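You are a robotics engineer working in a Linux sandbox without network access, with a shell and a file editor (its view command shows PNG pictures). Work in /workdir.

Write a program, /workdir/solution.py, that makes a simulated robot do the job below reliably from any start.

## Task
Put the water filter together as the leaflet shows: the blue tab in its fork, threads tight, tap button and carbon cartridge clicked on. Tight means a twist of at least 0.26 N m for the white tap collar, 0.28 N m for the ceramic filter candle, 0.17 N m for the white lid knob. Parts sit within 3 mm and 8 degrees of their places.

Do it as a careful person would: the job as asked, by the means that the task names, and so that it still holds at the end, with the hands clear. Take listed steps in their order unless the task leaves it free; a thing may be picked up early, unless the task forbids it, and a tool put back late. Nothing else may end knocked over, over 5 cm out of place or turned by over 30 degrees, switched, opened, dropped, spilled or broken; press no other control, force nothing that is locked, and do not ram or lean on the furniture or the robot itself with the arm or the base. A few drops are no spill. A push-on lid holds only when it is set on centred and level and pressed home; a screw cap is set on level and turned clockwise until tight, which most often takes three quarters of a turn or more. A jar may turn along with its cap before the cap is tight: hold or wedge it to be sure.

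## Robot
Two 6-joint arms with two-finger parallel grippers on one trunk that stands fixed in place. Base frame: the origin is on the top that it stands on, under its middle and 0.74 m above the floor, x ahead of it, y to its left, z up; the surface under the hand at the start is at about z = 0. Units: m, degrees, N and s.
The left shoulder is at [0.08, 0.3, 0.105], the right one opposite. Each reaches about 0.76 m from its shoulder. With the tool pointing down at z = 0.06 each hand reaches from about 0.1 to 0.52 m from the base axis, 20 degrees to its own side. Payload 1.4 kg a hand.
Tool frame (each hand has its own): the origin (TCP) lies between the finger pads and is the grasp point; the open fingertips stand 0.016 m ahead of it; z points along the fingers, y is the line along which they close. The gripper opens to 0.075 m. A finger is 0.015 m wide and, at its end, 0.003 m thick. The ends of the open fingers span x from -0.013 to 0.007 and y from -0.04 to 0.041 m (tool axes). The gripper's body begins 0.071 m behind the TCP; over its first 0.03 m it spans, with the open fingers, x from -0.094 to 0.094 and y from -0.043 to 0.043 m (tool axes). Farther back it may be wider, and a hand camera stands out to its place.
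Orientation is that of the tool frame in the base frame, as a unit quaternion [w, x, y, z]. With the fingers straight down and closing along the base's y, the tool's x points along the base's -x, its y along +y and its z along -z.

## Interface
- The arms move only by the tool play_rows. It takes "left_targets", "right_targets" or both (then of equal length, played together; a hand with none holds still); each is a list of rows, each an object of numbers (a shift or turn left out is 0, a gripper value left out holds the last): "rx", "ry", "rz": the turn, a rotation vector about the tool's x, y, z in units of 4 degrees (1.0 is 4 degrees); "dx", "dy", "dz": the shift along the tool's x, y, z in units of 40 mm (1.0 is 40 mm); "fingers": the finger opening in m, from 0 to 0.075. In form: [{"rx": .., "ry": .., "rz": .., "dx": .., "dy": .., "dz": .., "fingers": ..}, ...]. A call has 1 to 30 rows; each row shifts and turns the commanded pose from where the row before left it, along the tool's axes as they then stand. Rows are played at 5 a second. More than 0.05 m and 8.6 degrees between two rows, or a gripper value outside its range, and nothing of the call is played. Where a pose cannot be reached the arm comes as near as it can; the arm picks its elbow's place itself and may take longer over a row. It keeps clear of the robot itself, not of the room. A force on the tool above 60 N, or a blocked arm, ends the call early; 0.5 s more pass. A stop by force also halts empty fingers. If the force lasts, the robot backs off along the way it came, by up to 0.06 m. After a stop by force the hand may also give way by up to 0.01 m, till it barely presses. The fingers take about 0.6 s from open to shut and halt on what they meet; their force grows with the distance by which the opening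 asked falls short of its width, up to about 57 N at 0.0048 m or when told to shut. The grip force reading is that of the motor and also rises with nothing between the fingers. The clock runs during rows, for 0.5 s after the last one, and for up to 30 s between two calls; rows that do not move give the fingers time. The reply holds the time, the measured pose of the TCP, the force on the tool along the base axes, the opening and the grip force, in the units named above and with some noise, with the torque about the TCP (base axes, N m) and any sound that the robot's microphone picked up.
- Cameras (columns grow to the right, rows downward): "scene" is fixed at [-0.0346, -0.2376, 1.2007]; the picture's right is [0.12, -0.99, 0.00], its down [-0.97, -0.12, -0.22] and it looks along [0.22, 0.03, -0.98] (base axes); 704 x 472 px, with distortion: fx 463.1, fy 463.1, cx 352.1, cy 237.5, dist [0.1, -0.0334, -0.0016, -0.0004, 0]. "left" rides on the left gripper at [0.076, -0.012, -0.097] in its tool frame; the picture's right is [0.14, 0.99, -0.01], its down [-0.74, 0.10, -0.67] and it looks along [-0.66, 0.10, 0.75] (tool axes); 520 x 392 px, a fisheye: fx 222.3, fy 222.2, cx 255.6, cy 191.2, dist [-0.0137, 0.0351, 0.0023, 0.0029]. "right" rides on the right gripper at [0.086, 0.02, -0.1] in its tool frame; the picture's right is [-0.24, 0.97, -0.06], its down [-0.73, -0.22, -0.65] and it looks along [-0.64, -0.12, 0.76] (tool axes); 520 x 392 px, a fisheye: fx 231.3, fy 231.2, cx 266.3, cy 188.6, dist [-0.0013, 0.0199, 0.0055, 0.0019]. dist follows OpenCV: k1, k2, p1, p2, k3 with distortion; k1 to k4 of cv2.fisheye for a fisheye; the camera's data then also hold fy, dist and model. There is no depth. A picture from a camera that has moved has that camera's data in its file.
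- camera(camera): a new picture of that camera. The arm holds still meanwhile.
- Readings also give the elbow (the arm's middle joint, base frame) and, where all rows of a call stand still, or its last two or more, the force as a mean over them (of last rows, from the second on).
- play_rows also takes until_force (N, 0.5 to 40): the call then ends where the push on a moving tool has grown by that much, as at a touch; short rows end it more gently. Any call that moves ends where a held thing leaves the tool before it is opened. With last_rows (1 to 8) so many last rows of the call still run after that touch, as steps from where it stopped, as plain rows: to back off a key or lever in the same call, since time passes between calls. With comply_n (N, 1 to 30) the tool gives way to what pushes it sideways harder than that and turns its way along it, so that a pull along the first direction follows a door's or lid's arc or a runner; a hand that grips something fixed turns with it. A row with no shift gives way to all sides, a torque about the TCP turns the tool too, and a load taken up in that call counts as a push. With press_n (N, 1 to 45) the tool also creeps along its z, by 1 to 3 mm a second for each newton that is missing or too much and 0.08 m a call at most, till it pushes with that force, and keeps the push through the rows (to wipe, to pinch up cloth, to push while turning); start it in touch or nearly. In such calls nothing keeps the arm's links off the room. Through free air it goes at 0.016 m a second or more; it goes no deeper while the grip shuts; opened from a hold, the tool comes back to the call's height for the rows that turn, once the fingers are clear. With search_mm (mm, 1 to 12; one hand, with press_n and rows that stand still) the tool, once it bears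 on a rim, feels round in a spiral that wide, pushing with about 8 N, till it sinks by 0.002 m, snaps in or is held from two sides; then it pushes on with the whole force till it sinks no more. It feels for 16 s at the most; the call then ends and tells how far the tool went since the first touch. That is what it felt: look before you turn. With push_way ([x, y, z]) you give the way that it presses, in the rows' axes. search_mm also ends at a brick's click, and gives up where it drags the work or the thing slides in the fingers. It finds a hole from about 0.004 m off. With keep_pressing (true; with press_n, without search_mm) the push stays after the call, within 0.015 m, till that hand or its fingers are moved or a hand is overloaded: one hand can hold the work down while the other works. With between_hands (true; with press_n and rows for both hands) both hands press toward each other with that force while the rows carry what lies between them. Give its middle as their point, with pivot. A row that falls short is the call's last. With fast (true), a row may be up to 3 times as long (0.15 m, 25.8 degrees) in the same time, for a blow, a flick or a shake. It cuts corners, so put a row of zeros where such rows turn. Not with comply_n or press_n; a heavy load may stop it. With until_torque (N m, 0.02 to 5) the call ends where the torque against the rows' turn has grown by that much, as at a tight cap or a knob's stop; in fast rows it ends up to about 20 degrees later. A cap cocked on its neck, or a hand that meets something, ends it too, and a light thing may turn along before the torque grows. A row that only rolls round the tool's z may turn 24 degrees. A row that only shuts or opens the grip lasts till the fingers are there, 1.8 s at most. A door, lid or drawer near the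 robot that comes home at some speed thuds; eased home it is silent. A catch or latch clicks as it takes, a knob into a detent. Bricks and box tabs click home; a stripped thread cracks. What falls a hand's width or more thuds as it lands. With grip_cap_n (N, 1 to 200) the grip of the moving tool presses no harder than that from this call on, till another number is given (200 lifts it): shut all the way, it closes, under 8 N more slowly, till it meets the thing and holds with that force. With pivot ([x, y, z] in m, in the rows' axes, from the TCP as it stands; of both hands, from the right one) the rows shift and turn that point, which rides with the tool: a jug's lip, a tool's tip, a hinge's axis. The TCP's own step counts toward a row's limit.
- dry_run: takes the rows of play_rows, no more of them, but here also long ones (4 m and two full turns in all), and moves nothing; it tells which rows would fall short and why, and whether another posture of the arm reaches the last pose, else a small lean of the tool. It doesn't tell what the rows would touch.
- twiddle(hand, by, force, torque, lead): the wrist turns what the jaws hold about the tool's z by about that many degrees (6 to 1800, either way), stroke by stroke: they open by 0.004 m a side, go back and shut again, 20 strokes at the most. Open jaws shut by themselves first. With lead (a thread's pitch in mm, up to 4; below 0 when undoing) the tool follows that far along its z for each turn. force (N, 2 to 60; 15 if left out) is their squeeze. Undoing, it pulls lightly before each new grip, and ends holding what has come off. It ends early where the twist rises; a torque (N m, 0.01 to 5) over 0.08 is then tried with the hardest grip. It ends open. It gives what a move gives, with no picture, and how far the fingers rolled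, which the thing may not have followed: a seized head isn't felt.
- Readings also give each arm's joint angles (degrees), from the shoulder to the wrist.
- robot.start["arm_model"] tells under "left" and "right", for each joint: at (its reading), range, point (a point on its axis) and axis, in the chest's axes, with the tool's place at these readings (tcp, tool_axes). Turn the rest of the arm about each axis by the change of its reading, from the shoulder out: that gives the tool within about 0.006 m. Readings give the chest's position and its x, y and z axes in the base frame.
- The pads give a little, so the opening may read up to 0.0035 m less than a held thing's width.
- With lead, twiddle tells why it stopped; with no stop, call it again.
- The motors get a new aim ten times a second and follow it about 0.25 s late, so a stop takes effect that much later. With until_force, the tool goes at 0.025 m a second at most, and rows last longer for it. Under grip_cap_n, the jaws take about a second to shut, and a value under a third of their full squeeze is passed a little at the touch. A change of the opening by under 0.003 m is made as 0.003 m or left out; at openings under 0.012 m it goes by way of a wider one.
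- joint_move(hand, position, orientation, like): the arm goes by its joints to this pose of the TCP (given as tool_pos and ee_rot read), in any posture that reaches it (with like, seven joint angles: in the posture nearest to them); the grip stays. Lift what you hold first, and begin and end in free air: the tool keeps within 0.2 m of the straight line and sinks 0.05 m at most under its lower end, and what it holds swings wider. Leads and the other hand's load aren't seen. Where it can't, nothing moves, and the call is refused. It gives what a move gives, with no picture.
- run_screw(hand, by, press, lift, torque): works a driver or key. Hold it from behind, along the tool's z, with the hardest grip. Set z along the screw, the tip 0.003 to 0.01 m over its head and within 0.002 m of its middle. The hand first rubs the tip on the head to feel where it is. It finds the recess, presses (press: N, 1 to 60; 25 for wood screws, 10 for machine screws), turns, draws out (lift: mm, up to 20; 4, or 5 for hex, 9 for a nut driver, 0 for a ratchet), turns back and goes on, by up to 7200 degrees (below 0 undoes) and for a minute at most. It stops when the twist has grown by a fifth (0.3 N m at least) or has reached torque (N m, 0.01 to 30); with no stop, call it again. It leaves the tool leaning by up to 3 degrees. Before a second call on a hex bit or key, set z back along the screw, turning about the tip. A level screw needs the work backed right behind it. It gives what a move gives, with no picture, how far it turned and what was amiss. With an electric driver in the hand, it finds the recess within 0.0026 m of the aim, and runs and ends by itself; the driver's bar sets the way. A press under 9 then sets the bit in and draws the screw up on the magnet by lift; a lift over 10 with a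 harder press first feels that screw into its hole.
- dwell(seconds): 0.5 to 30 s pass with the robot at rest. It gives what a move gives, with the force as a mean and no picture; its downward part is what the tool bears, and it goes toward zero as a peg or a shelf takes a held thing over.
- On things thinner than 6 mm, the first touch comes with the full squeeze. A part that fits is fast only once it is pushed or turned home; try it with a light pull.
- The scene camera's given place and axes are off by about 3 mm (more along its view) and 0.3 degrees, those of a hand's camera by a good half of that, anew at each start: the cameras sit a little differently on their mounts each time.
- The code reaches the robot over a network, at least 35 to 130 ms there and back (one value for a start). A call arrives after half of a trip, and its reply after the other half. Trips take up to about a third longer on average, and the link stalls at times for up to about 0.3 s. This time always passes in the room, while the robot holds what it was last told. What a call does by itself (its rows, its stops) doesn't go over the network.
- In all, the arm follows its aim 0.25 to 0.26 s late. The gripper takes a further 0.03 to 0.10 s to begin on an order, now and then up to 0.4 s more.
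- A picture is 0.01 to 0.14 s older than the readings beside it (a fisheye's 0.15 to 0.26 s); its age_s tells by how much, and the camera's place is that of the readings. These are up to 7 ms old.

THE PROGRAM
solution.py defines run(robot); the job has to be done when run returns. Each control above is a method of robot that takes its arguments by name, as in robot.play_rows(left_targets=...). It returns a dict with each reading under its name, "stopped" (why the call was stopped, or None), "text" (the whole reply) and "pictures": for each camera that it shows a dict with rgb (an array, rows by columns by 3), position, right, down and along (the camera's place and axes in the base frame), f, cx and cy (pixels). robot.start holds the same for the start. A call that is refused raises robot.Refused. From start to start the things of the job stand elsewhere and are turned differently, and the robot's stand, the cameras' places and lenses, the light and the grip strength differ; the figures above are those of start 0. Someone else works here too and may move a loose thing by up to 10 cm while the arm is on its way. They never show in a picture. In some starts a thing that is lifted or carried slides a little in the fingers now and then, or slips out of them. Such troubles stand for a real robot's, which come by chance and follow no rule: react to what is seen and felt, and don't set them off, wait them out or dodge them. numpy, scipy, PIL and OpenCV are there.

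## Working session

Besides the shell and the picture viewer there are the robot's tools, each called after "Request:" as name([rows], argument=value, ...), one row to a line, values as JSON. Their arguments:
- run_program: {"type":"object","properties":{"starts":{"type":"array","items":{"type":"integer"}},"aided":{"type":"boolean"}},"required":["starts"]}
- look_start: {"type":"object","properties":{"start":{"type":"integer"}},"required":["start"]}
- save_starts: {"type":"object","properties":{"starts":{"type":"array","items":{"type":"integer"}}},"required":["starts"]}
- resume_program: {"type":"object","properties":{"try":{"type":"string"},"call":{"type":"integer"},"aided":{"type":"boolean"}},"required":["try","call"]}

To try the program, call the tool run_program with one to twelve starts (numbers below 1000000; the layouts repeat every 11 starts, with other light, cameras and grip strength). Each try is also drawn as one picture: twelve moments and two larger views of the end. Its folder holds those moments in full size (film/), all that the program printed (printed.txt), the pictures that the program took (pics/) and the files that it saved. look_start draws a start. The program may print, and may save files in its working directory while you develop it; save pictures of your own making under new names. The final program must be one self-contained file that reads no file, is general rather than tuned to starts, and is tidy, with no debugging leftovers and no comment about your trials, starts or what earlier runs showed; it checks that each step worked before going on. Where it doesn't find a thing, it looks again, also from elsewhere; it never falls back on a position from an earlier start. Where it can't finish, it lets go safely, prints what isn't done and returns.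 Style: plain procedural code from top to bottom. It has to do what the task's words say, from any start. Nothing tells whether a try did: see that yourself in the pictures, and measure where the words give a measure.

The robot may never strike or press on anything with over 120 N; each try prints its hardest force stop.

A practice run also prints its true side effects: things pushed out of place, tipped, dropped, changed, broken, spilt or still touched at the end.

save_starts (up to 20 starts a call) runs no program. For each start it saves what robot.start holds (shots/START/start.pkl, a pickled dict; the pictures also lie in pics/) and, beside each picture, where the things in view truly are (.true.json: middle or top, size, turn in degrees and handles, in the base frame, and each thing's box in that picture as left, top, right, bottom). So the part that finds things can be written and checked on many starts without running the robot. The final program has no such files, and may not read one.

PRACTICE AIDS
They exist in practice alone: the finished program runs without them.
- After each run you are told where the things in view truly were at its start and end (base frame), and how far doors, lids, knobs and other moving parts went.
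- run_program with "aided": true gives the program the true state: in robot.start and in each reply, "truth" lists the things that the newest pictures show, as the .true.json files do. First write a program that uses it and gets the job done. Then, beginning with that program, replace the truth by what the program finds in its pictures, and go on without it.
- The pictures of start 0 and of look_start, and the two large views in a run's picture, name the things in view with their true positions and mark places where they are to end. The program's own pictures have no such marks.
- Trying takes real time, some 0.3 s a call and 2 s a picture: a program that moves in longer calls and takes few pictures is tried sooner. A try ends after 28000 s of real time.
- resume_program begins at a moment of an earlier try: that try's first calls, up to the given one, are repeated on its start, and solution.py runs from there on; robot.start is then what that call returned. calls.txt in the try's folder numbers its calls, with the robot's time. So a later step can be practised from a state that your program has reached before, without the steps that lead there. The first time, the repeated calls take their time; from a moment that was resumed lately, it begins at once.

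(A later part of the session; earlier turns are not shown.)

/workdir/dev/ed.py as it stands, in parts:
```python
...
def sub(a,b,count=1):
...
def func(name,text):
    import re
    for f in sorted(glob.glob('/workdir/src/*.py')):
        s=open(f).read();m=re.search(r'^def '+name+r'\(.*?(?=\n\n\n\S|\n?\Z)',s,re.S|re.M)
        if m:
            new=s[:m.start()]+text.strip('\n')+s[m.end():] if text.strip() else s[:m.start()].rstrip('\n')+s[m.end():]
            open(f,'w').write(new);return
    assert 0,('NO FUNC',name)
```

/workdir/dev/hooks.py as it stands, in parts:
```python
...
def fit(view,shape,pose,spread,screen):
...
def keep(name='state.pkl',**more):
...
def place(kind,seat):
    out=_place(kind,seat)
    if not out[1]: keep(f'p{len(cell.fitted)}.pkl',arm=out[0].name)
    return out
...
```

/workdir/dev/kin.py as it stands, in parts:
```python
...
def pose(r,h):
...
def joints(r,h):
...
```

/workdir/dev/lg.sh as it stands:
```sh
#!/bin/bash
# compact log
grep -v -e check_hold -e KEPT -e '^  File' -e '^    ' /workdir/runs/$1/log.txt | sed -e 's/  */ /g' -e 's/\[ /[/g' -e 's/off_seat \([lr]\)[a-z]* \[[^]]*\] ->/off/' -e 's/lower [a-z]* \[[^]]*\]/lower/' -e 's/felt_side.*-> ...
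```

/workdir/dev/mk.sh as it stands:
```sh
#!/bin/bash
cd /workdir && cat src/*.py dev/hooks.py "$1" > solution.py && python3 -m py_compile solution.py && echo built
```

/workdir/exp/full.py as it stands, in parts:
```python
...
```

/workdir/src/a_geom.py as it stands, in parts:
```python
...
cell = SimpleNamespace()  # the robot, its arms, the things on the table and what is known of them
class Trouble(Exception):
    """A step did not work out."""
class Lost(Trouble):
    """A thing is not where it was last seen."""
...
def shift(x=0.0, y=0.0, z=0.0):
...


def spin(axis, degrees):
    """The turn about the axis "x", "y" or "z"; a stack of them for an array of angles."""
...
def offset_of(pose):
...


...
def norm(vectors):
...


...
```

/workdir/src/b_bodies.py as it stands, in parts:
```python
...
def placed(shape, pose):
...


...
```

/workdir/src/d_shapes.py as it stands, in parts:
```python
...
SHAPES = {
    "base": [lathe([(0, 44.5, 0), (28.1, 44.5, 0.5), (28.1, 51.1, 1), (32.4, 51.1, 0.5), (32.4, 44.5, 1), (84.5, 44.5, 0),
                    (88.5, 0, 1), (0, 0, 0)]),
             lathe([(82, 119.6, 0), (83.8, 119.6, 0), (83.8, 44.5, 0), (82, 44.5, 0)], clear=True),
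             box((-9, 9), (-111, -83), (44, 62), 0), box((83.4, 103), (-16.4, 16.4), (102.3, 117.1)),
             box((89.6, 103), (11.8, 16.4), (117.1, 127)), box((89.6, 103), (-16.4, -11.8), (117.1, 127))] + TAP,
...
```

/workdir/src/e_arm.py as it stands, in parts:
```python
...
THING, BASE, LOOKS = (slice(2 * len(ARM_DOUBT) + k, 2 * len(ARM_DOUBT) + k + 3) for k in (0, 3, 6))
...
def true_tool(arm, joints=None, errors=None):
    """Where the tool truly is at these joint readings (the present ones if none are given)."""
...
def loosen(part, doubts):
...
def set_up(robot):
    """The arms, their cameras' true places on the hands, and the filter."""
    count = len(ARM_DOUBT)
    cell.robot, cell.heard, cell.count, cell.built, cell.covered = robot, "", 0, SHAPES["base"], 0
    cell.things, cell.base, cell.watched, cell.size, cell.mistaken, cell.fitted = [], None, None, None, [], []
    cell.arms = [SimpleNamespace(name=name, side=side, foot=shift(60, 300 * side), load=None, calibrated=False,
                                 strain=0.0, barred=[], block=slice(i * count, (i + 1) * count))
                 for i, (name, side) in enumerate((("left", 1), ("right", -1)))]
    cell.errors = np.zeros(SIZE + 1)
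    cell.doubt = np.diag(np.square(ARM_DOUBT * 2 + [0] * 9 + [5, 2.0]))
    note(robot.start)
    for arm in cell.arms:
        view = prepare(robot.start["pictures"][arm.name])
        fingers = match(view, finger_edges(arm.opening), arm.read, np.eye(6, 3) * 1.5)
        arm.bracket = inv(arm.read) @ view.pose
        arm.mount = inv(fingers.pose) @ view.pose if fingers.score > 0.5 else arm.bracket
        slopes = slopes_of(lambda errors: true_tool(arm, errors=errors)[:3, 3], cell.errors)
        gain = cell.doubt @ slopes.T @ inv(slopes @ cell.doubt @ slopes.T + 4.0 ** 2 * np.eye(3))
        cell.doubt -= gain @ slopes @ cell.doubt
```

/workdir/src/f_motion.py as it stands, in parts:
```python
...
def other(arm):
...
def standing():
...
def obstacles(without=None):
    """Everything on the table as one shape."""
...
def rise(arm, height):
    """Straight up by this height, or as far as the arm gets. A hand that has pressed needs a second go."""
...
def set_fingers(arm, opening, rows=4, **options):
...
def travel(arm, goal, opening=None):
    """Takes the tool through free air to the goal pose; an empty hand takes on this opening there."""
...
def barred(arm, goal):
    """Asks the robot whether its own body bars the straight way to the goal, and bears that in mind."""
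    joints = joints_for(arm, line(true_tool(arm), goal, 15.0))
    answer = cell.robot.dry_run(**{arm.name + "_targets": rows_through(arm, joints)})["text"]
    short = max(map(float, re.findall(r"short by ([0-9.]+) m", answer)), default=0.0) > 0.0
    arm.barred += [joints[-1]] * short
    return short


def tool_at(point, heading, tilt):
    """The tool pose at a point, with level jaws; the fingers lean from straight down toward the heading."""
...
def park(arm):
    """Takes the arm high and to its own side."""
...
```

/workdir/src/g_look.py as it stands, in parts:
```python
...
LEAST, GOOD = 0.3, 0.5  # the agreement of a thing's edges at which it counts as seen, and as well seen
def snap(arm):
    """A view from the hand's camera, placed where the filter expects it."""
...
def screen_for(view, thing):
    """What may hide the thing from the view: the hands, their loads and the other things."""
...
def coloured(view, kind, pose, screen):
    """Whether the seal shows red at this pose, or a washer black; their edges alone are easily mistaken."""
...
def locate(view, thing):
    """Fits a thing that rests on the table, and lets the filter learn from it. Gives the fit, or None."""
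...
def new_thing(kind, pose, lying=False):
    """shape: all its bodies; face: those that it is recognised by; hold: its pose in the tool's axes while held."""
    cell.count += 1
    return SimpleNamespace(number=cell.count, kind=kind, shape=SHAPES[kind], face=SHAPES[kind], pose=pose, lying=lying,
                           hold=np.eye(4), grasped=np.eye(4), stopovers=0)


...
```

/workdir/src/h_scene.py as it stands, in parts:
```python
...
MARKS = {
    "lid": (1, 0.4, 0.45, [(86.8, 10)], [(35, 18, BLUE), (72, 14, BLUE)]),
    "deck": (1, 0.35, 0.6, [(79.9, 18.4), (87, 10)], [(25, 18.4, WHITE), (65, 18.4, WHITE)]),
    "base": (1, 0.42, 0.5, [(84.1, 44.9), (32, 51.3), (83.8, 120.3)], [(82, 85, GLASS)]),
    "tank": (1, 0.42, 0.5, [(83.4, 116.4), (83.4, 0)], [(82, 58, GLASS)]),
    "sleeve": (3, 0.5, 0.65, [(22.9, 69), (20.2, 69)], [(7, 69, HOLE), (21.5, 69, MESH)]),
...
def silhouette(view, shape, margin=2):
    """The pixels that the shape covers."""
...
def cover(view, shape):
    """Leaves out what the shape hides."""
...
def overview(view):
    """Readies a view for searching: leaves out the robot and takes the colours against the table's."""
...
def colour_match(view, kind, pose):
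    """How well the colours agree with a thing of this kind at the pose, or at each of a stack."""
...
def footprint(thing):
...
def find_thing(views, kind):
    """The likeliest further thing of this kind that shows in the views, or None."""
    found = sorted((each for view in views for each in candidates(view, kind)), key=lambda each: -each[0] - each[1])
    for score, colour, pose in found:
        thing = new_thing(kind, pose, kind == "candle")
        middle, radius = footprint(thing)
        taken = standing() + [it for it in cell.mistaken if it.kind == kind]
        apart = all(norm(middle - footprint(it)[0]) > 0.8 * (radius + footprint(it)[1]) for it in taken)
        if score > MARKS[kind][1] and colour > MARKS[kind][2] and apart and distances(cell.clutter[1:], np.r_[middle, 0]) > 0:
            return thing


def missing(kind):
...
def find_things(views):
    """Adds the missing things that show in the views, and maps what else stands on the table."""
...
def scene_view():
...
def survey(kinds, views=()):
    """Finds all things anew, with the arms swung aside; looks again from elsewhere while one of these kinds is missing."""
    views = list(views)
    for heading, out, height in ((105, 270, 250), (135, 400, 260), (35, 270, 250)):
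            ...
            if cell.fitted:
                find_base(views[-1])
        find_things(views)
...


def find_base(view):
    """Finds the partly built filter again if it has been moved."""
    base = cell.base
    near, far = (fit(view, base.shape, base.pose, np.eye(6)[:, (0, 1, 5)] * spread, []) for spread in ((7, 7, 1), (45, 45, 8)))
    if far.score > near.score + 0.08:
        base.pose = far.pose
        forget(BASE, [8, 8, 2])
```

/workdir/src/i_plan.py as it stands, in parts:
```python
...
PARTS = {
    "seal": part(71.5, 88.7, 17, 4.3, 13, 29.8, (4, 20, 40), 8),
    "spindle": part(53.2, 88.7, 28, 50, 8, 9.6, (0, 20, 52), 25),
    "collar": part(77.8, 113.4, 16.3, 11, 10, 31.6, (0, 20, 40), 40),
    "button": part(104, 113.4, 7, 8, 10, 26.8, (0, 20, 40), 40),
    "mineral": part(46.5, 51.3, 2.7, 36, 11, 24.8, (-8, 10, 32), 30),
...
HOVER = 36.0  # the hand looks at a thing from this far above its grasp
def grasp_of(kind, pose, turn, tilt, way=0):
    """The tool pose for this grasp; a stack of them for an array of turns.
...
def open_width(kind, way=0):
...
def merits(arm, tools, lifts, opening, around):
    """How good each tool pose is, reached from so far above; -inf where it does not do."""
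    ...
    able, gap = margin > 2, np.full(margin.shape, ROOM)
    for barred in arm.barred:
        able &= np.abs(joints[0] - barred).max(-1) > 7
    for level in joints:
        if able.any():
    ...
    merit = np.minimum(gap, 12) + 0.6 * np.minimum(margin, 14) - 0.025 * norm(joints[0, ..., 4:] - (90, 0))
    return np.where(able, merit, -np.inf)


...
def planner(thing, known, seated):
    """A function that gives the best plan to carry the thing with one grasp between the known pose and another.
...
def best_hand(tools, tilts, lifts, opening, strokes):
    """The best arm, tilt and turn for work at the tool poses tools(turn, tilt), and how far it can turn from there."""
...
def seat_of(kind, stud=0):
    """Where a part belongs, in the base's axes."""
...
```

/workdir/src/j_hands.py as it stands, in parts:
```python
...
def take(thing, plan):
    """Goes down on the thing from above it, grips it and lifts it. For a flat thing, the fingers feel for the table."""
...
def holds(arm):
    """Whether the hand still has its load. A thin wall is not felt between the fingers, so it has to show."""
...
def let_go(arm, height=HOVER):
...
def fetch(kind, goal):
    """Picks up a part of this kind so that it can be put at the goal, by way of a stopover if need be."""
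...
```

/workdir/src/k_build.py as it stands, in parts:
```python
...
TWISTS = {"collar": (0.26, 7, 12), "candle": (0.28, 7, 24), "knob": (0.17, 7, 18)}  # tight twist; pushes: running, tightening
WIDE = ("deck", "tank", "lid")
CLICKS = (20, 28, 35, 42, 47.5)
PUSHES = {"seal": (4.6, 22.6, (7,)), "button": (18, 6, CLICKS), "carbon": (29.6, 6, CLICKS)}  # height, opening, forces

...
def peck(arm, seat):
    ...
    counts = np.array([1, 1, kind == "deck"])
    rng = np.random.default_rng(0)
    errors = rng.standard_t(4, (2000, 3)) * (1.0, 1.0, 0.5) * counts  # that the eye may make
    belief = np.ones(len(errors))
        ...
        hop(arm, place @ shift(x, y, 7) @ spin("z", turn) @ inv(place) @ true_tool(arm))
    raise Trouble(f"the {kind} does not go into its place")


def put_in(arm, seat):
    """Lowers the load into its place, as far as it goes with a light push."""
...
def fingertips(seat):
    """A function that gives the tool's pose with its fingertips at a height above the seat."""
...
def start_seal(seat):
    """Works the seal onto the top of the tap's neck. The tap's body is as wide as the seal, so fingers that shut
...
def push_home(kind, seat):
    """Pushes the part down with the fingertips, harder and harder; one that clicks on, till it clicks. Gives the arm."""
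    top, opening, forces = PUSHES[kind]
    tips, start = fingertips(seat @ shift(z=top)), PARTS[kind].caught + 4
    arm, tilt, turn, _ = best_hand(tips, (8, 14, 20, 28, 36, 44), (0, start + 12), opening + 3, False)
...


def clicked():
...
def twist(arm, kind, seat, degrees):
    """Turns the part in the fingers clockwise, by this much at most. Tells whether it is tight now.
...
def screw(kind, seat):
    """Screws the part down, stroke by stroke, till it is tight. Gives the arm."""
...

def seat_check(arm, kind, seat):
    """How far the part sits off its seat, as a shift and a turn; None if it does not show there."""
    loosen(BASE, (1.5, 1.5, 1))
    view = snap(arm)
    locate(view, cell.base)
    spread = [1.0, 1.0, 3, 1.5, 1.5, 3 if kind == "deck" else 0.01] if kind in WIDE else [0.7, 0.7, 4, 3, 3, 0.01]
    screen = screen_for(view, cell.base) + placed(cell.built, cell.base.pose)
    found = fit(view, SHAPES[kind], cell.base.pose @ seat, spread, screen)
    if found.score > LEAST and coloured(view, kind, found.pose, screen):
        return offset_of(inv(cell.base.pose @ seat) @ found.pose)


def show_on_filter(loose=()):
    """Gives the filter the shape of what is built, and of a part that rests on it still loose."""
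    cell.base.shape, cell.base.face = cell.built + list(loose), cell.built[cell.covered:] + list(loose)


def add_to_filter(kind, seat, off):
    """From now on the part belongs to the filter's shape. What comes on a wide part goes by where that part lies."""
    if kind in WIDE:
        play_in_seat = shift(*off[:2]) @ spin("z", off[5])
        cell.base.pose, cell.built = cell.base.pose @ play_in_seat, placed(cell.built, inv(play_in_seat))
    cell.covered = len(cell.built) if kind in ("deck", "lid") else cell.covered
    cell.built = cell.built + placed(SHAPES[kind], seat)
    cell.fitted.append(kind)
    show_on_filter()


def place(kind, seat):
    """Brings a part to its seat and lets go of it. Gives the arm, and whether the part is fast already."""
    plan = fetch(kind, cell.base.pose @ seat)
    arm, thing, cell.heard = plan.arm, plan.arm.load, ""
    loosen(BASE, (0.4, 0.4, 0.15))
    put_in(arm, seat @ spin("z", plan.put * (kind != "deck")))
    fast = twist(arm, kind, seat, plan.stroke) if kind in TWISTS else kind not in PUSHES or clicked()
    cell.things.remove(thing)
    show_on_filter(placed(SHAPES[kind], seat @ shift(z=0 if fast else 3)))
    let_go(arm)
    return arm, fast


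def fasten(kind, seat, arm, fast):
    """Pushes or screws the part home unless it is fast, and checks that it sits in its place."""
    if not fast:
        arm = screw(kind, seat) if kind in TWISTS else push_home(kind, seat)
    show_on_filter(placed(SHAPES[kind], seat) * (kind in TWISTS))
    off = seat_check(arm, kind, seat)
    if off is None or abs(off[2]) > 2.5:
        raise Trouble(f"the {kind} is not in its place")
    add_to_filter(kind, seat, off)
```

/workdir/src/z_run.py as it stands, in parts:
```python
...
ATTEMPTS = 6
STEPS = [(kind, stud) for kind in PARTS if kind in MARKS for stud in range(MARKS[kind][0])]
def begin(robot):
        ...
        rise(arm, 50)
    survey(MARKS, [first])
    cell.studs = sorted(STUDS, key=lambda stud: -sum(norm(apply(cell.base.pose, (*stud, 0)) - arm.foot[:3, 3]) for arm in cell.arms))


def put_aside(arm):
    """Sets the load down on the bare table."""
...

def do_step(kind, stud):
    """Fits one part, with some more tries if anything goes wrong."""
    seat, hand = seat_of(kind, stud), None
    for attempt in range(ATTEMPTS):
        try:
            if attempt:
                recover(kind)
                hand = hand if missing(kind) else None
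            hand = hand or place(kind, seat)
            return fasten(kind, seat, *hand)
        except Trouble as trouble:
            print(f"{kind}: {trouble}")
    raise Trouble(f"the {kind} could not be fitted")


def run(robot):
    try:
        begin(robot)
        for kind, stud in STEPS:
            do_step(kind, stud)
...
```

View /tmp/v.jpg

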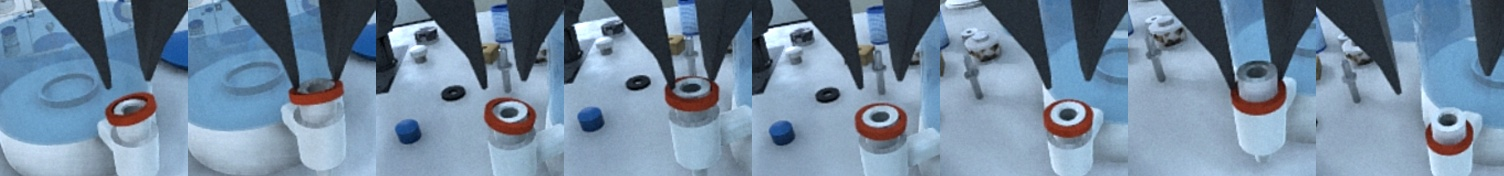

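```bash
cd /workdir && python3 - <<'E'
exec(open('/workdir/dev/ed.py').read())
# ---- state
sub('''    cell.things, cell.base, cell.watched, cell.size, cell.mistaken, cell.fitted = [], None, None, None, [], []''',
'''    cell.things, cell.mistaken, cell.fitted = [], [], []
    cell.base = cell.watched = cell.size = cell.loose = None  # loose: a part that rests on the filter, not yet checked''')
# ---- barred with penalties
sub('''    for barred in arm.barred:
        able &= np.abs(joints[0] - barred).max(-1) > 7
''','')
sub('''    return np.where(able, merit, -np.inf)''','''    for posture, within, cost in arm.shunned:
        merit -= np.where(np.abs(joints[0] - posture).max(-1) < within, cost, 0)
    return np.where(able, merit, -np.inf)''')
sub('arm.barred += [joints[-1]] * short','arm.shunned += [(joints[-1], 7, np.inf)] * short')
sub('barred=[]','shunned=[]')
sub('''    raise Trouble(f"the {kind} does not go into its place")''','''    arm.shunned.append((arm.joints, 20, 10))
    raise Trouble(f"the {kind} does not go into its place")''')
sub('''    rng = np.random.default_rng(0)
    errors = rng.standard_t''','''    rng = np.random.default_rng(len(arm.shunned))
    errors = rng.standard_t''')
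sub('''PUSHES = {"seal": (4.6, 22.6, (7,)), "button": (18, 6, CLICKS), "carbon": (29.6, 6, CLICKS)}  # height, opening, forces''',
'''PUSHES = {"button": (6, CLICKS), "carbon": (6, CLICKS), "seal": (22.6, (7,)), "spindle": (0, (6,)), "washer": (18, (7,)),
          "sleeve": (40, (6,))}  # the opening of the fingers that push a part home, and the forces''')
sub('''    top, opening, forces = PUSHES[kind]
    tips, start = fingertips(seat @ shift(z=top)), PARTS[kind].caught + 4''','''    opening, forces = PUSHES[kind]
    tips, start = fingertips(seat @ shift(z=SHAPES[kind][0]["high"][2])), PARTS[kind].caught + 4''')
func('seat_check','''
def seat_check(arm, kind, seat):
    """How far the part sits off its seat, as a shift and a turn; None if it shows neither there nor stuck above it."""
    loosen(BASE, (1.5, 1.5, 1))
    view, best, most = snap(arm), None, LEAST
    if not locate(view, cell.base):
        return None
    screen = screen_for(view, cell.base) + placed(cell.built, cell.base.pose)
    spread = np.array([1.0, 1.0, 3, 1.5, 1.5, 3 if kind == "deck" else 0.01] if kind in WIDE else [0.7, 0.7, 4, 3, 3, 0.01])
    for height in np.arange(0, PARTS[kind].caught + 3, 9):
        found = fit(view, SHAPES[kind], cell.base.pose @ seat @ shift(z=height), spread * (2, 2, 1, 3, 3, 1) ** np.sign(height), screen)
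        if found.score - 0.08 * (height > 0) > most and coloured(view, kind, found.pose, screen):
            best, most = offset_of(inv(cell.base.pose @ seat) @ found.pose), found.score - 0.08 * (height > 0)
    return best


def sits(off):
    return off is not None and abs(off[2]) < 2.4 and norm(off[3:5]) < 7


def inspect(kind, seat, arm=None):
    """Looks how the part sits: from where this arm is, and unless it sits well, from two other sides."""
    tips = fingertips(seat @ shift(z=SHAPES[kind][0]["high"][2] + PARTS[kind].caught + 14))
    offs = [seat_check(arm, kind, seat)] if arm else []
    if not any(map(sits, offs)):
        show_on_filter(kind, seat)
        arm, tilt, turn, stroke = best_hand(tips, (20, 32, 44, 56, 68), (0,), 45, True)
        park(other(arm))
        for turn in (turn, turn - stroke):
            travel(arm, tips(turn, tilt), 45)
            offs.append(seat_check(arm, kind, seat))
    offs = [off for off in offs if off is not None]
    return np.median(offs, 0) if offs else None
''')
func('show_on_filter','''
def show_on_filter(kind=None, seat=None):
    """Gives the filter the shape of what is built, and of a part that rests on it still loose."""
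    loose = placed(SHAPES[kind], seat @ shift(z=0 if cell.loose.fast else 3)) if kind else []
    cell.base.shape, cell.base.face = cell.built + loose, cell.built[cell.covered:] + loose * (kind in TWISTS)
''')
sub('''    cell.fitted.append(kind)
''','''    cell.fitted, cell.loose = cell.fitted + [kind], None
''')
func('place','''
def place(kind, seat):
    """Brings a part to its seat and lets go of it, after a first stroke if it is one to screw on. Gives the arm."""
    plan = fetch(kind, cell.base.pose @ seat)
    arm, cell.heard = plan.arm, ""
    loosen(BASE, (0.4, 0.4, 0.15))
    put_in(arm, seat @ spin("z", plan.put * (kind != "deck")))
    cell.things.remove(arm.load)
    cell.loose, arm.load = arm.load, None
    cell.loose.fast = twist(arm, kind, seat, plan.stroke) if kind in TWISTS else clicked()
    show_on_filter(kind, seat)
    let_go(arm)
    return arm


def take_off(seat, off):
    """Takes a part that sits badly off the filter again."""
    thing = cell.loose
    thing.pose, thing.fast = cell.base.pose @ seat @ shift(*off[:3]), False
    show_on_filter()
    plan = planner(thing, cell.base.pose @ seat, True)(thing.pose)
    if plan and thing.kind not in TWISTS:
        park(other(plan.arm))
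        travel(plan.arm, shift(z=HOVER) @ grasp_of(thing.kind, thing.pose, plan.pick, plan.tilt, plan.way), open_width(thing.kind))
        take(thing, plan)
        cell.things.append(thing)
        cell.loose = None
''')
func('fasten','''
def fasten(kind, seat, arm):
    """Screws or clicks the part on, or pushes it down if it sticks, and checks that it sits in its place."""
    thing, catches = cell.loose, kind in TWISTS or kind in ("button", "carbon")
    for count in range(3):
        if kind in TWISTS and not thing.fast:
            arm, thing.fast = screw(kind, seat), True
        elif kind in PUSHES and not thing.fast and (count or catches or kind == "seal"):
            if kind == "seal":
                start_seal(seat)
            arm, thing.fast = push_home(kind, seat), catches and clicked()
        show_on_filter(kind, seat)
        off = inspect(kind, seat, arm)
        if thing.fast and (off is None or off[2] < 4) or sits(off) and not catches:
            return add_to_filter(kind, seat, off)
        if off is None:
            raise Lost(f"the {kind} does not show in its place")
        if kind not in PUSHES:
            break
    take_off(seat, off)
    raise Trouble(f"the {kind} did not sit well")
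''')
sub('''hold=np.eye(4), grasped=np.eye(4), stopovers=0)''','''hold=np.eye(4), grasped=np.eye(4), stopovers=0, fast=False)''')
# ---- scene
sub('''        taken = standing() + [it for it in cell.mistaken if it.kind == kind]
        apart = all(norm(middle - footprint(it)[0]) > 0.8 * (radius + footprint(it)[1]) for it in taken)
''','''        apart = all(norm(middle - footprint(it)[0]) > 0.8 * (radius + footprint(it)[1]) for it in standing())
        apart &= all(norm(middle - footprint(it)[0]) > 12 for it in cell.mistaken if it.kind == kind)
''')
func('survey','''
def still_there(view, thing):
    """Whether the thing shows where it was, or cannot be seen there."""
    if (view.valid[silhouette(view, placed(thing.shape, thing.pose))] == 0).mean() > 0.3:
        return True
    found = fit(view, thing.shape, thing.pose, np.r_[thing.pose[:2, :3].T, np.zeros((3, 2))] * 3, [])
    edges, colours = MARKS[thing.kind][1:3]
    return found.score > 0.85 * edges and colour_match(view, thing.kind, found.pose) > 0.9 * colours


def survey(kinds, views=()):
    """Looks over the table with the arms swung aside, drops the things that are gone and finds the missing ones.
    While one of these kinds is missing it looks again, with the arms elsewhere and at last with their own cameras."""
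    views = list(views)
    for heading, out, height in ((105, 270, 250), (135, 400, 260), (35, 270, 250)):
        for arm in cell.arms:
            if heading > 105:
                travel(arm, arm.foot @ spin("z", heading * arm.side) @ tool_at((270, 0, 250), 0, 40))
            travel(arm, arm.foot @ spin("z", heading * arm.side) @ tool_at((out, 0, height), 0, 40))
        views.append(scene_view())
        if heading == 105:
            kept = [arm.load for arm in cell.arms] + [find_base(views[-1])] if cell.base else []
            cell.things = [it for it in cell.things if any(it is each for each in kept) or still_there(views[-1], it)]
        find_things(views)
        if not any(missing(kind) for kind in kinds):
            break
    else:
        look_round(kinds)
    cell.base = next((thing for thing in cell.things if thing.kind == "base"), None)
    loosen(BASE, [8, 8, 2])


def look_round(kinds):
    """Searches the table with the hands' cameras for the kinds of which none has been found."""
    for arm, heading in [(arm, heading) for arm in cell.arms for heading in (45, 0, -45)]:
        wanted = [kind for kind in kinds if not any(it.kind == kind for it in cell.things + [cell.loose] * bool(cell.loose))]
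        goal = arm.foot @ spin("z", heading * arm.side) @ tool_at((250, 0, 260), 0, 10)
        if wanted and merits(arm, goal[None], (0,), 75, obstacles())[0] > 8:
            park(other(arm))
            travel(arm, goal, None if arm.load else 75)
            view = overview(snap(arm))
            for thing in standing():
                cover(view, placed(thing.shape, thing.pose))
            cell.things += filter(None, (find_thing([view], kind) for kind in wanted))
    cell.mistaken = []
''')
func('find_base','''
def find_base(view):
    """Finds the filter again if it has been moved, and leaves it out of the view. Gives it, unless it is still bare."""
    base = cell.base
    if cell.fitted or cell.loose:
        near, far = (fit(view, base.shape, base.pose, np.eye(6)[:, (0, 1, 5)] * spread, []) for spread in ((7, 7, 1), (45, 45, 8)))
        base.pose = far.pose if far.score > near.score + 0.08 else base.pose
        cover(view, placed(base.shape, base.pose))
        return base
''')
# ---- run
func('recover','''
def lift_hands():
    """Opens the hands that hold nothing, and lifts both clear."""
    for arm in cell.arms:
        if not holds(arm):
            set_fingers(arm, arm.opening + 13, 3)
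        rise(arm, min(130 if arm.load else 60, max(340 - true_tool(arm)[2, 3], 30)))


def recover(kind):
    """After a mishap: lifts the hands clear, looks over the table and sets down what a hand still holds."""
    lift_hands()
    survey(["base"] + [kind] * (not cell.loose))
    for arm in cell.arms:
        if arm.load:
            put_aside(arm)
''')
func('do_step','''
def do_step(kind, stud):
    """Fits one part, with some more tries if anything goes wrong."""
    seat = seat_of(kind, stud)
    for attempt in range(ATTEMPTS):
        try:
            if attempt:
                recover(kind)
            if not cell.base:
                raise Lost("the filter's base is not to be seen")
            if cell.loose and inspect(kind, seat) is None:
                survey([kind])
                cell.loose = cell.loose if missing(kind) else None
            show_on_filter(cell.loose and kind, seat)
            return fasten(kind, seat, None if cell.loose else place(kind, seat))
        except Trouble as trouble:
            print(f"{kind}: {trouble}")
    raise Trouble(f"the {kind} could not be fitted")
''')
sub('''    survey(MARKS, [first])
''','''    survey(MARKS, [first])
    if not cell.base:
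        raise Trouble("the filter's base is not to be seen")
''')
func('run','''
def finish():
    """Sets down what a hand still holds and takes both hands away."""
    lift_hands()
    for arm in cell.arms:
        if arm.load:
            put_aside(arm)
        park(arm)


def run(robot):
    try:
        begin(robot)
        for kind, stud in STEPS:
            do_step(kind, stud)
        print("The filter is put together.")
    except Trouble as trouble:
        print(f"Stopped: {trouble}. Not done:", ", ".join(kind for kind, _ in STEPS[len(cell.fitted):]))
    try:
        finish()
    except Trouble as trouble:
        print(f"The hands stay where they are: {trouble}")
''')
# hooks
sub('''    if not out[1]: keep(f'p{len(cell.fitted)}.pkl',arm=out[0].name)''','''    keep(f'p{len(cell.fitted)}.pkl',arm=out.name)''')
E
cat dev/t5.py dev/plan.py; python3 -c "
import numpy as np
print(np.array([1.,1,3])*(2,2,1)**np.sign(np.float64(9)))"
```

```text
exec(open('/workdir/dev/scn.py').read());exec(open('/workdir/src/z_run.py').read())
for n in map(int,sys.argv[1:]):
    S=load(n);V=[];cell.clutter=[]
    for reply,pic in((S['start'],S['start']['pictures']['scene']),(S['reply'],S['scene'])):
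        note(reply);V.append(overview(prepare(pic)))
    find_things(V);cell.base=[t for t in cell.things if t.kind=='base'][0]
    pickle.dump({k:v for k,v in vars(cell).items() if k not in('robot','reply')},open(f'/tmp/cell{n}.pkl','wb'))
    im=np.clip(from_above(V[1],V[1].rgb)*200,0,255).astype(np.uint8);im[cell.clutter[0]['map']==0,1]//=3;im[cell.clutter[1]['map']==0,2]//=4;im[~cell.bare,0]//=2
    cv2.imwrite(f'/tmp/clut{n}.png',im[::-1,::-1,::-1]);print(n,[k for k in MARKS if missing(k)])
exec(open('/workdir/dev/scn.py').read());exec(open('/workdir/src/z_run.py').read())
def setup(n):
    S=load(n);vars(cell).update(pickle.load(open(f'/tmp/cell{n}.pkl','rb')));s,T=truths(S['truth'])
    for k,q in T:
        if missing(k) and k!='candle' and all(norm(q[:2,3]-t.pose[:2,3])>25 for t in cell.things): cell.things.append(new_thing(k,shift(z=-q[2,3])@q@grow(cell.size/s)))
    cell.studs = sorted(STUDS, key=lambda stud: -sum(norm(apply(cell.base.pose, (*stud, 0)) - arm.foot[:3, 3]) for arm in cell.arms))
def tag(p): return f'{p.arm.name[0]}{p.merit:.0f}t{p.tilt:.0f}'+(f'/{p.stroke:.0f}' if p.stroke else '')
if __name__=='__main__':
  for n in map(int,sys.argv[1:]):
    setup(n);out=[];t0=time.time()
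    for kind,stud in STEPS:
        seat=seat_of(kind,stud);loose=[t for t in cell.things if t.kind==kind];o='none'
        if loose:
            o=''
            try:
                while True:
                    t,p,stop=next_carry(kind,cell.base.pose@seat);o+=tag(p)
                    if stop is None: break
                    o+=f'({t.pose[0,3]:.0f},{t.pose[1,3]:.0f})>';t.pose=stop;t.stopovers+=1
            except Trouble: t=loose[0];o+='FAIL'+str([t.pose[:2,3].round().tolist() for t in loose])
            cell.things.remove(t)
        if kind in TWISTS:
            name = "candle's top" if kind == "candle" else kind
            try:
                a,tilt,turn,stroke=best_hand(lambda turn,tilt:grasp_of(name,cell.base.pose@seat@shift(z=3),turn,tilt),PARTS[name].tilts,(0,20),PARTS[name].width*cell.size+14,True);o+=f'+{a.name[0]}t{tilt:.0f}/{stroke:.0f}'
            except Trouble: o+='+FAIL'
        add_to_filter(kind,seat,np.zeros(6));out.append(kind[:3]+':'+o)
    print(n,cell.base.pose[:2,3].round(),f'{time.time()-t0:.0f}s',' '.join(out),flush=True)
[2. 2. 3.]
```

```bash
cd /workdir && python3 - <<'E'
exec(open('/workdir/dev/ed.py').read())
sub('import re\n','import re\nfrom contextlib import suppress\n')
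sub('''        show_on_filter(kind, seat)
        arm, tilt, turn, stroke = best_hand(tips, (20, 32, 44, 56, 68), (0,), 45, True)
        park(other(arm))
        for turn in (turn, turn - stroke):
            travel(arm, tips(turn, tilt), 45)
            offs.append(seat_check(arm, kind, seat))
''','''        with suppress(Trouble):
            arm, tilt, turn, stroke = best_hand(tips, (20, 32, 44, 56, 68), (0,), 45, True)
            park(other(arm))
            for turn in (turn, turn - stroke):
                travel(arm, tips(turn, tilt), 45)
                offs.append(seat_check(arm, kind, seat))
''')
sub('''    offs = [seat_check(arm, kind, seat)] if arm else []
''','''    show_on_filter(kind, seat)
    offs = [seat_check(arm, kind, seat)] if arm else []
''')
sub('''        show_on_filter(kind, seat)
        off = inspect(kind, seat, arm)
        if thing.fast and (off is None or off[2] < 4) or sits(off) and not catches:''','''        off = inspect(kind, seat, arm)
        if thing.fast and (off is None or off[2] < 4) or sits(off) and (not clicks or count == 2):''')
sub('''thing, catches = cell.loose, kind in TWISTS or kind in ("button", "carbon")''','''thing, clicks = cell.loose, kind in CLICKING''')
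sub('(count or catches or kind','(count or clicks or kind')
sub('catches and clicked()','clicks and clicked()')
sub('if kind in TWISTS else clicked()','if kind in TWISTS else kind in CLICKING and clicked()')
sub('''WIDE = ("deck", "tank", "lid")''','''WIDE, CLICKING = ("deck", "tank", "lid"), ("button", "carbon")''')
E
(python3 dev/t5.py 0 1 2 3 4 5 && python3 dev/plan.py 0 1 2 3 4 5) > /tmp/a.txt 2>&1 & (python3 dev/t5.py 6 7 8 9 10 && python3 dev/plan.py 6 7 8 9 10) > /tmp/b.txt 2>&1; wait; cat /tmp/a.txt /tmp/b.txt
```

```text
0 ['candle']
1 []
2 []
3 ['washer']
4 []
5 []
0 [ 433. -184.] 7s sea:r33t20 spi:r32t20 col:r29t40/100+rt40/120 but:l23t40 min:r27t32 car:r34t16 dec:r34t28 was:r21t24 was:r20t24 was:r20t24 can:r31t62/110+rt56/110 can:r28t112(306,-462)>l27t74/80+rt56/110 can:none+rt60/110 sle:r28t40 sle:r33t48 sle:r33t40 tan:r34t56 lid:l35t40(434,296)>r34t40 kno:r23t48/60+rt60/90
1 [399. -79.] 14s sea:r33t20 spi:l31t20 col:l25t-4(120,214)>r27t32/110+rt40/110 but:l34t20 min:r34t12 car:l32t24 dec:l34t32 was:r21t24 was:r21t24 was:r20t24 can:r14t130(519,-168)>r33t62/120+rt64/120 can:l32t62/120+rt64/120 can:r23t74/110+rt56/110 sle:l16t36(535,0)>r32t40 sle:l34t48 sle:r34t44 tan:r34t56 lid:r34t40 kno:r24t48/70+rt56/90
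2 [391.  64.] 21s sea:r30t32 spi:l30t20 col:l25t-20(96,417)>l26t40/120+lt40/120 but:l32t20 min:l33t16 car:l34t12 dec:r33t28 was:l20t24 was:l20t24 was:r20t24 can:r9t112(596,-17)>l32t66/120+rt64/120 can:r22t66/50+lt52/110 can:r25t86/100+lt52/110 sle:r32t52 sle:l34t44 sle:r33t44 tan:l34t56 lid:l35t40 kno:l29t8(163,377)>l28t48/80+lt60/100
3 [439. -33.] 36s sea:r21t-36(142,-316)>r33t20 spi:r31t20 col:l21t40/80+rt40/120 but:l30t-8(159,354)>l34t20 min:r33t24 car:l32t24 dec:l33t32 was:r20t28 was:l20t24 was:r18t24 can:r29t62/110+rt60/110 can:r20t66/90+rt56/110 can:r22t86/60+rt64/120 sle:r22t48 sle:l34t44 sle:l33t52 tan:r34t56 lid:r34t44 kno:l16t52/30+rt60/100
4 [374. 135.] 5s sea:l33t20 spi:l31t20 col:l21t36/120+lt36/120 but:l32t20 min:l32t8 car:l32t32 dec:l32t28 was:l20t24 was:l20t24 was:r20t32 can:l15t124(475,196)>r26t62/100+lt56/110 can:l25t66/120+lt48/100 can:r27t74/120+lt60/110 sle:l33t40 sle:l34t44 sle:r34t48 tan:l35t56 lid:l35t40 kno:l26t48/70+lt56/90
5 [382. 241.] 9s sea:r26t40 spi:l29t20 col:l22t24/40+lt28/60 but:l32t20 min:l33t4 car:l34t12 dec:l29t52 was:l20t24 was:l20t24 was:l20t24 can:l16t124(523,206)>l32t62/110+lt48/110 can:r29t82(218,-103)>r26t70/70+lt48/110 can:l28t106(547,104)>r28t70/80+lt40/90 sle:l33t44 sle:l32t40 sle:r23t60 tan:l33t56 lid:l35t40 kno:l27t44/70+lt56/90
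6 ['knob', 'carbon']
7 []
8 []
9 []
10 ['sleeve']
6 [366.   6.] 13s sea:r33t20 spi:l31t20 col:l22t40/80+rt32/120 but:r34t20 min:l33t20 car:l23t-8 dec:l33t28 was:r21t24 was:l21t24 was:r20t24 can:r34t64(488,241)>l28t70(520,105)>l32t62/120+rt68/120 can:l21t118(134,-224)>l33t66/120+rt68/120 can:r21t124(538,-15)>l22t62/50+rt56/110 sle:r29t60 sle:l34t44 sle:r33t44 tan:r34t56 lid:r35t40 kno:none+lt56/90
7 [391. 197.] 26s sea:l33t20 spi:l21t12 col:l19t36/120+lt32/120 but:l23t0 min:l33t8 car:l34t8 dec:l34t28 was:l21t24 was:l20t24 was:r19t44 can:l33t62/120+lt48/100 can:r28t66/80+lt64/120 can:l18t74/100+lt52/100 sle:l33t44 sle:l33t40 sle:l34t44 tan:l34t56 lid:l20t56 kno:l23t48/60+lt60/90
8 [379.  36.] 13s sea:r31t20 spi:l29t20 col:l25t40/120+lt40/120 but:l31t16 min:l34t16 car:l34t12 dec:r34t28 was:r20t28 was:l19t28 was:l18t44 can:r31t66/110+rt52/110 can:l28t88(110,-107)>l30t66/120+lt60/120 can:r20t86/80+lt60/120 sle:r33t44 sle:l34t44 sle:r34t44 tan:l34t56 lid:l35t40 kno:l23t44/70+rt60/100
9 [329. 235.] 23s sea:l30t20 spi:l30t20 col:l12t36/30+lt36/30 but:l29t24 min:l34t8 car:l34t8 dec:l33t28 was:l20t24 was:l20t24 was:l20t24 can:l21t58/100+lt56/100 can:r18t70/90+lt48/100 can:r24t86/90+lt56/90 sle:l33t44 sle:l29t36 sle:r33t60 tan:l34t56 lid:l35t40 kno:l24t48/60+lt60/80
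10 [360. 248.] 23s sea:l22t4 spi:l31t20 col:l21t20/120+lt20/120 but:l34t20 min:l34t8 car:l33t8 dec:l34t28 was:l20t24 was:l20t24 was:l20t20 can:l28t62/120+lt48/100 can:l20t74/60+lt56/100 can:r30t74/100+lt48/90 sle:l33t40 sle:l32t44 sle:l25t12(146,378)>l34t44 tan:l34t56 lid:l27t52 kno:l28t-12(75,434)>l25t48/60+lt52/80
```

```bash
cd /workdir && sed -i 's/            show_on_filter()$/            cell.loose=None;show_on_filter()/' exp/full.py && dev/mk.sh exp/full.py && cat dev/tr.sh dev/st.sh
```

```text
built
#!/bin/bash
# troubles only
for r in "$@"; do echo "## $r"; grep -E '^[a-z]+: |FAILED|END|^real|Error|left the tool' /workdir/runs/$r/log.txt | sed -e 's/  */ /g' | cut -c1-130; done
#!/bin/bash
# compact log of one step: run step width
/workdir/dev/lg.sh $1 ${3:-150} | awk -v s="=== STEP $2 " 'index($0,"=== STEP"){p=index($0,s)} p'
```

Request:
run_program(starts=[0,1,2,4], aided=true)

```text
start 0: the program ran to its end; ended at 702 s after 381 calls; force stops 1, the hardest at 88 N; side effects: none; picture: runs/056_start0/film.png
truly, at the start (base frame, m): filter base middle [0.398, -0.194, 0.064], turned -82.0 degrees; red tap seal middle [0.329, -0.494, 0.002], turned -167.0 degrees; tap spindle middle [0.161, 0.115, 0.03], turned 110.0 degrees; mineral stone cartridge middle [0.317, 0.211, 0.02], turned -126.0 degrees; candle deck middle [0.486, -0.393, 0.022], turned -86.0 degrees; black rubber washer middle [0.283, -0.512, 0.002], turned -174.0 degrees; blue mesh sleeve middle [0.151, -0.019, 0.034], turned -142.0 degrees; black rubber washer middle [0.081, -0.131, 0.002], turned 48.0 degrees; blue mesh sleeve middle [0.116, -0.574, 0.034], turned -171.0 degrees; black rubber washer middle [0.034, 0.11, 0.002], turned 176.0 degrees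; blue mesh sleeve middle [0.418, -0.643, 0.034], turned -134.0 degrees; clear upper tank middle [0.469, 0.047, 0.058], turned 0.0 degrees; blue filter lid middle [0.427, 0.297, 0.023], turned 59.0 degrees; white tap collar middle [0.213, -0.066, 0.01], turned -69.0 degrees; blue tap button middle [0.363, -0.07, 0.009], turned -110.0 degrees; black carbon cartridge middle [0.29, 0.137, 0.015], turned 42.0 degrees
truly, at the end (base frame, m): filter base middle [0.396, -0.199, 0.064], turned -88.0 degrees; mineral stone cartridge middle [0.421, -0.191, 0.066], turned 126.0 degrees; candle deck middle [0.422, -0.203, 0.136], turned -88.0 degrees; black rubber washer middle [0.283, -0.512, 0.002], turned -174.0 degrees; blue mesh sleeve middle [0.151, -0.019, 0.034], turned -142.0 degrees; black rubber washer middle [0.081, -0.131, 0.002], turned 48.0 degrees; blue mesh sleeve middle [0.116, -0.574, 0.034], turned -171.0 degrees; black rubber washer middle [0.034, 0.11, 0.002], turned 176.0 degrees; blue mesh sleeve middle [0.418, -0.643, 0.034], turned -134.0 degrees; clear upper tank middle [0.47, 0.048, 0.058], turned 0.0 degrees; blue filter lid middle [0.427, 0.297, 0.023], turned 59.0 degrees; white tap collar middle [0.298, -0.195, 0.089], turned 44.0 degrees; blue tap button middle [0.298, -0.195, 0.113], turned -107.0 degrees; black carbon cartridge middle [0.421, -0.191, 0.092], turned -8.0 degrees; ceramic filter candle middle [0.255, -0.438, 0.019], turned 152.0 degrees; ceramic filter candle middle [0.32, -0.616, 0.019], turned -69.0 degrees

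start 1: the program ran to its end; ended at 759 s after 394 calls; force stops 0; side effects: none; picture: runs/056_start1/film.png
truly, at the start (base frame, m): filter base middle [0.375, -0.085, 0.055], turned -92.0 degrees; red tap seal middle [0.402, -0.522, -0.007], turned -153.0 degrees; tap spindle middle [0.152, 0.049, 0.021], turned 112.0 degrees; mineral stone cartridge middle [0.315, 0.079, 0.011], turned -59.0 degrees; candle deck middle [0.494, 0.333, 0.013], turned -74.0 degrees; black rubber washer middle [0.318, -0.426, -0.007], turned -156.0 degrees; blue mesh sleeve middle [0.539, 0.001, 0.025], turned -160.0 degrees; black rubber washer middle [0.121, 0.121, -0.007], turned 76.0 degrees; blue mesh sleeve middle [0.228, -0.465, 0.025], turned 158.0 degrees; black rubber washer middle [0.189, -0.243, -0.007], turned 2.0 degrees; blue mesh sleeve middle [0.496, -0.498, 0.025], turned 3.0 degrees; clear upper tank middle [0.477, 0.133, 0.049], turned -70.0 degrees; blue filter lid middle [0.481, -0.332, 0.014], turned -141.0 degrees; white tap collar middle [0.118, 0.215, 0.001], turned 51.0 degrees; blue tap button middle [0.26, 0.262, 0.0], turned -105.0 degrees; black carbon cartridge middle [0.263, 0.35, 0.005], turned 139.0 degrees
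truly, at the end (base frame, m): filter base middle [0.371, -0.087, 0.055], turned -97.0 degrees; red tap seal middle [0.274, -0.068, 0.067], turned -91.0 degrees; tap spindle middle [0.274, -0.068, 0.076], turned 76.0 degrees; mineral stone cartridge middle [0.397, -0.082, 0.057], turned -106.0 degrees; candle deck middle [0.396, -0.093, 0.126], turned -97.0 degrees; black rubber washer middle [0.318, -0.426, -0.007], turned -156.0 degrees; blue mesh sleeve middle [0.539, 0.001, 0.025], turned -160.0 degrees; black rubber washer middle [0.121, 0.121, -0.007], turned 76.0 degrees; blue mesh sleeve middle [0.228, -0.465, 0.025], turned 158.0 degrees; black rubber washer middle [0.189, -0.243, -0.007], turned 2.0 degrees; blue mesh sleeve middle [0.496, -0.498, 0.025], turned 3.0 degrees; clear upper tank middle [0.477, 0.133, 0.049], turned -70.0 degrees; blue filter lid middle [0.481, -0.332, 0.014], turned -141.0 degrees; white tap collar middle [0.274, -0.068, 0.079], turned -54.0 degrees; blue tap button middle [0.274, -0.068, 0.104], turned -171.0 degrees; ceramic filter candle middle [0.539, -0.126, 0.009], turned 68.0 degrees

start 2: the program ran to its end; ended at 933 s after 512 calls; force stops 0; side effects: filter deck is still touched; picture: runs/056_start2/film.png
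truly, at the start (base frame, m): filter base middle [0.363, 0.059, 0.055], turned -97.0 degrees; red tap seal middle [0.322, -0.067, -0.001], turned -79.0 degrees; tap spindle middle [0.164, 0.047, 0.024], turned 4.0 degrees; mineral stone cartridge middle [0.503, 0.117, 0.015], turned -28.0 degrees; candle deck middle [0.465, -0.134, 0.017], turned -71.0 degrees; black rubber washer middle [0.287, -0.167, -0.001], turned 15.0 degrees; blue mesh sleeve middle [0.109, 0.188, 0.028], turned 135.0 degrees; black rubber washer middle [0.173, -0.008, -0.001], turned -139.0 degrees; blue mesh sleeve middle [0.278, -0.311, 0.028], turned 27.0 degrees; black rubber washer middle [0.255, -0.23, -0.001], turned -100.0 degrees; blue mesh sleeve middle [0.101, -0.067, 0.028], turned 83.0 degrees; clear upper tank middle [0.425, 0.285, 0.049], turned -77.0 degrees; blue filter lid middle [0.645, 0.426, 0.018], turned -172.0 degrees; white tap collar middle [0.092, 0.417, 0.006], turned 143.0 degrees; blue tap button middle [0.23, 0.219, 0.005], turned -95.0 degrees; black carbon cartridge middle [0.389, 0.541, 0.01], turned -3.0 degrees
truly, at the end (base frame, m): filter base middle [0.224, 0.135, 0.055], turned 43.0 degrees; red tap seal middle [0.279, 0.066, 0.065], turned 34.0 degrees; tap spindle middle [0.279, 0.066, 0.073], turned 159.0 degrees; mineral stone cartridge middle [0.203, 0.147, 0.056], turned -54.0 degrees; candle deck middle [0.224, -0.542, 0.232], turned -74.0 degrees; black rubber washer middle [0.287, -0.167, -0.001], turned 15.0 degrees; blue mesh sleeve middle [0.109, 0.188, 0.028], turned 135.0 degrees; black rubber washer middle [0.118, 0.016, -0.001], turned -67.0 degrees; blue mesh sleeve middle [0.278, -0.311, 0.028], turned 27.0 degrees; black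 rubber washer middle [0.255, -0.23, -0.001], turned -100.0 degrees; blue mesh sleeve middle [0.101, -0.067, 0.028], turned 83.0 degrees; clear upper tank middle [0.425, 0.285, 0.049], turned -77.0 degrees; blue filter lid middle [0.645, 0.426, 0.018], turned -172.0 degrees; white tap collar middle [0.279, 0.066, 0.077], turned 143.0 degrees; blue tap button middle [0.235, 0.248, 0.005], turned -111.0 degrees; black carbon cartridge middle [0.203, 0.147, 0.08], turned -100.0 degrees

start 4: the program ran to its end; ended at 1486 s after 772 calls; force stops 0; side effects: none; picture: runs/056_start4/film.png
truly, at the start (base frame, m): filter base middle [0.347, 0.131, 0.055], turned -91.0 degrees; red tap seal middle [0.23, 0.504, -0.004], turned 157.0 degrees; tap spindle middle [0.261, 0.635, 0.023], turned -12.0 degrees; mineral stone cartridge middle [0.386, 0.461, 0.013], turned 180.0 degrees; candle deck middle [0.445, -0.06, 0.015], turned -18.0 degrees; black rubber washer middle [0.121, -0.127, -0.004], turned -165.0 degrees; blue mesh sleeve middle [0.159, 0.54, 0.027], turned 58.0 degrees; black rubber washer middle [0.188, 0.046, -0.004], turned 137.0 degrees; blue mesh sleeve middle [0.239, -0.233, 0.027], turned -94.0 degrees; black rubber washer middle [0.352, -0.317, -0.004], turned -153.0 degrees; blue mesh sleeve middle [0.628, -0.153, 0.027], turned -40.0 degrees; clear upper tank middle [0.484, 0.375, 0.049], turned -87.0 degrees; blue filter lid middle [0.441, 0.624, 0.016], turned -83.0 degrees; white tap collar middle [0.361, 0.4, 0.003], turned 71.0 degrees; blue tap button middle [0.232, 0.315, 0.002], turned 1.0 degrees; black carbon cartridge middle [0.343, 0.344, 0.008], turned 21.0 degrees
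truly, at the end (base frame, m): filter base middle [0.321, 0.126, 0.055], turned -103.0 degrees; red tap seal middle [0.135, -0.016, -0.004], turned -33.0 degrees; candle deck middle [0.345, 0.116, 0.124], turned -103.0 degrees; black rubber washer middle [0.121, -0.127, -0.004], turned -165.0 degrees; blue mesh sleeve middle [0.159, 0.54, 0.027], turned 58.0 degrees; black rubber washer middle [0.188, 0.046, -0.004], turned 137.0 degrees; blue mesh sleeve middle [0.239, -0.233, 0.027], turned -94.0 degrees; black rubber washer middle [0.352, -0.317, -0.004], turned -153.0 degrees; blue mesh sleeve middle [0.628, -0.153, 0.027], turned -40.0 degrees; clear upper tank middle [0.484, 0.375, 0.049], turned -87.0 degrees; blue filter lid middle [0.441, 0.624, 0.016], turned -83.0 degrees; white tap collar middle [0.23, 0.154, 0.077], turned -93.0 degrees; blue tap button middle [0.231, 0.154, 0.103], turned -101.0 degrees; ceramic filter candle middle [0.516, 0.197, 0.012], turned -2.0 degrees; ceramic filter candle middle [0.142, 0.187, 0.012], turned 74.0 degrees; ceramic filter candle middle [0.275, -0.043, 0.012], turned 13.0 degrees
```

```bash
cd /workdir; dev/tr.sh 056_start{0,1,2,4}
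```

```text
## 056_start0
button: the left arm was stopped on its way
[315|556] >> stops so far: 1, the hardest at 88 N | stopped in row 4 (right hand): the held thing left the tool; the commanded pos
deck: the deck slipped out of the fingers
deck: the deck does not show in its place
deck: the deck does not show in its place
[380|697] FAILED deck Trouble('the deck could not be fitted')
[380|697] END failed ['deck']
real 812 cpu 89 {'play_rows': [178, 284, 456], 'camera': [91, 64, 0], 'dry_run': [9, 2, 0], 'play_rows+press': [43, 175, 98], 'pla
## 056_start1
deck: the deck does not show in its place
deck: the deck does not show in its place
deck: the deck does not show in its place
[393|754] FAILED deck Trouble('the deck could not be fitted')
[393|754] END failed ['deck']
real 842 cpu 100 {'play_rows': [174, 292, 491], 'camera': [99, 66, 0], 'dry_run': [8, 1, 0], 'play_rows+press': [44, 155, 91], 'pl
## 056_start2
collar: the collar does not get tight
[416|735] >> stopped in row 3 (left hand): the held thing left the tool; the commanded pose is now the measured one | stopped in r
button: the left arm was stopped on its way
button: no hand can bring the button to its place
button: no hand can bring the button to its place
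[430|762] FAILED button Trouble('the button could not be fitted')
deck: the filter's base is not where it was seen
deck: the right arm was stopped on its way
deck: the right arm was stopped on its way
[510|926] FAILED deck Trouble('the deck could not be fitted')
[510|926] END failed ['button', 'deck']
real 1349 cpu 105 {'play_rows': [196, 388, 520], 'camera': [94, 69, 0], 'dry_run': [8, 2, 0], 'play_rows+press': [151, 555, 227], 
## 056_start4
seal: the seal did not sit well
seal: the seal did not sit well
seal: the seal did not sit well
[499|950] FAILED seal Trouble('the seal could not be fitted')
[711|1344] >> stopped in row 1 (left hand): the held thing left the tool; the commanded pose is now the measured one | stopped in 
deck: the deck slipped out of the fingers
deck: the deck does not show in its place
deck: the deck does not show in its place
[771|1480] FAILED deck Trouble('the deck could not be fitted')
[771|1480] END failed ['seal', 'deck']
real 1474 cpu 112 {'play_rows': [375, 572, 926], 'camera': [153, 116, 0], 'dry_run': [10, 2, 0], 'play_rows+press': [130, 354, 287
```

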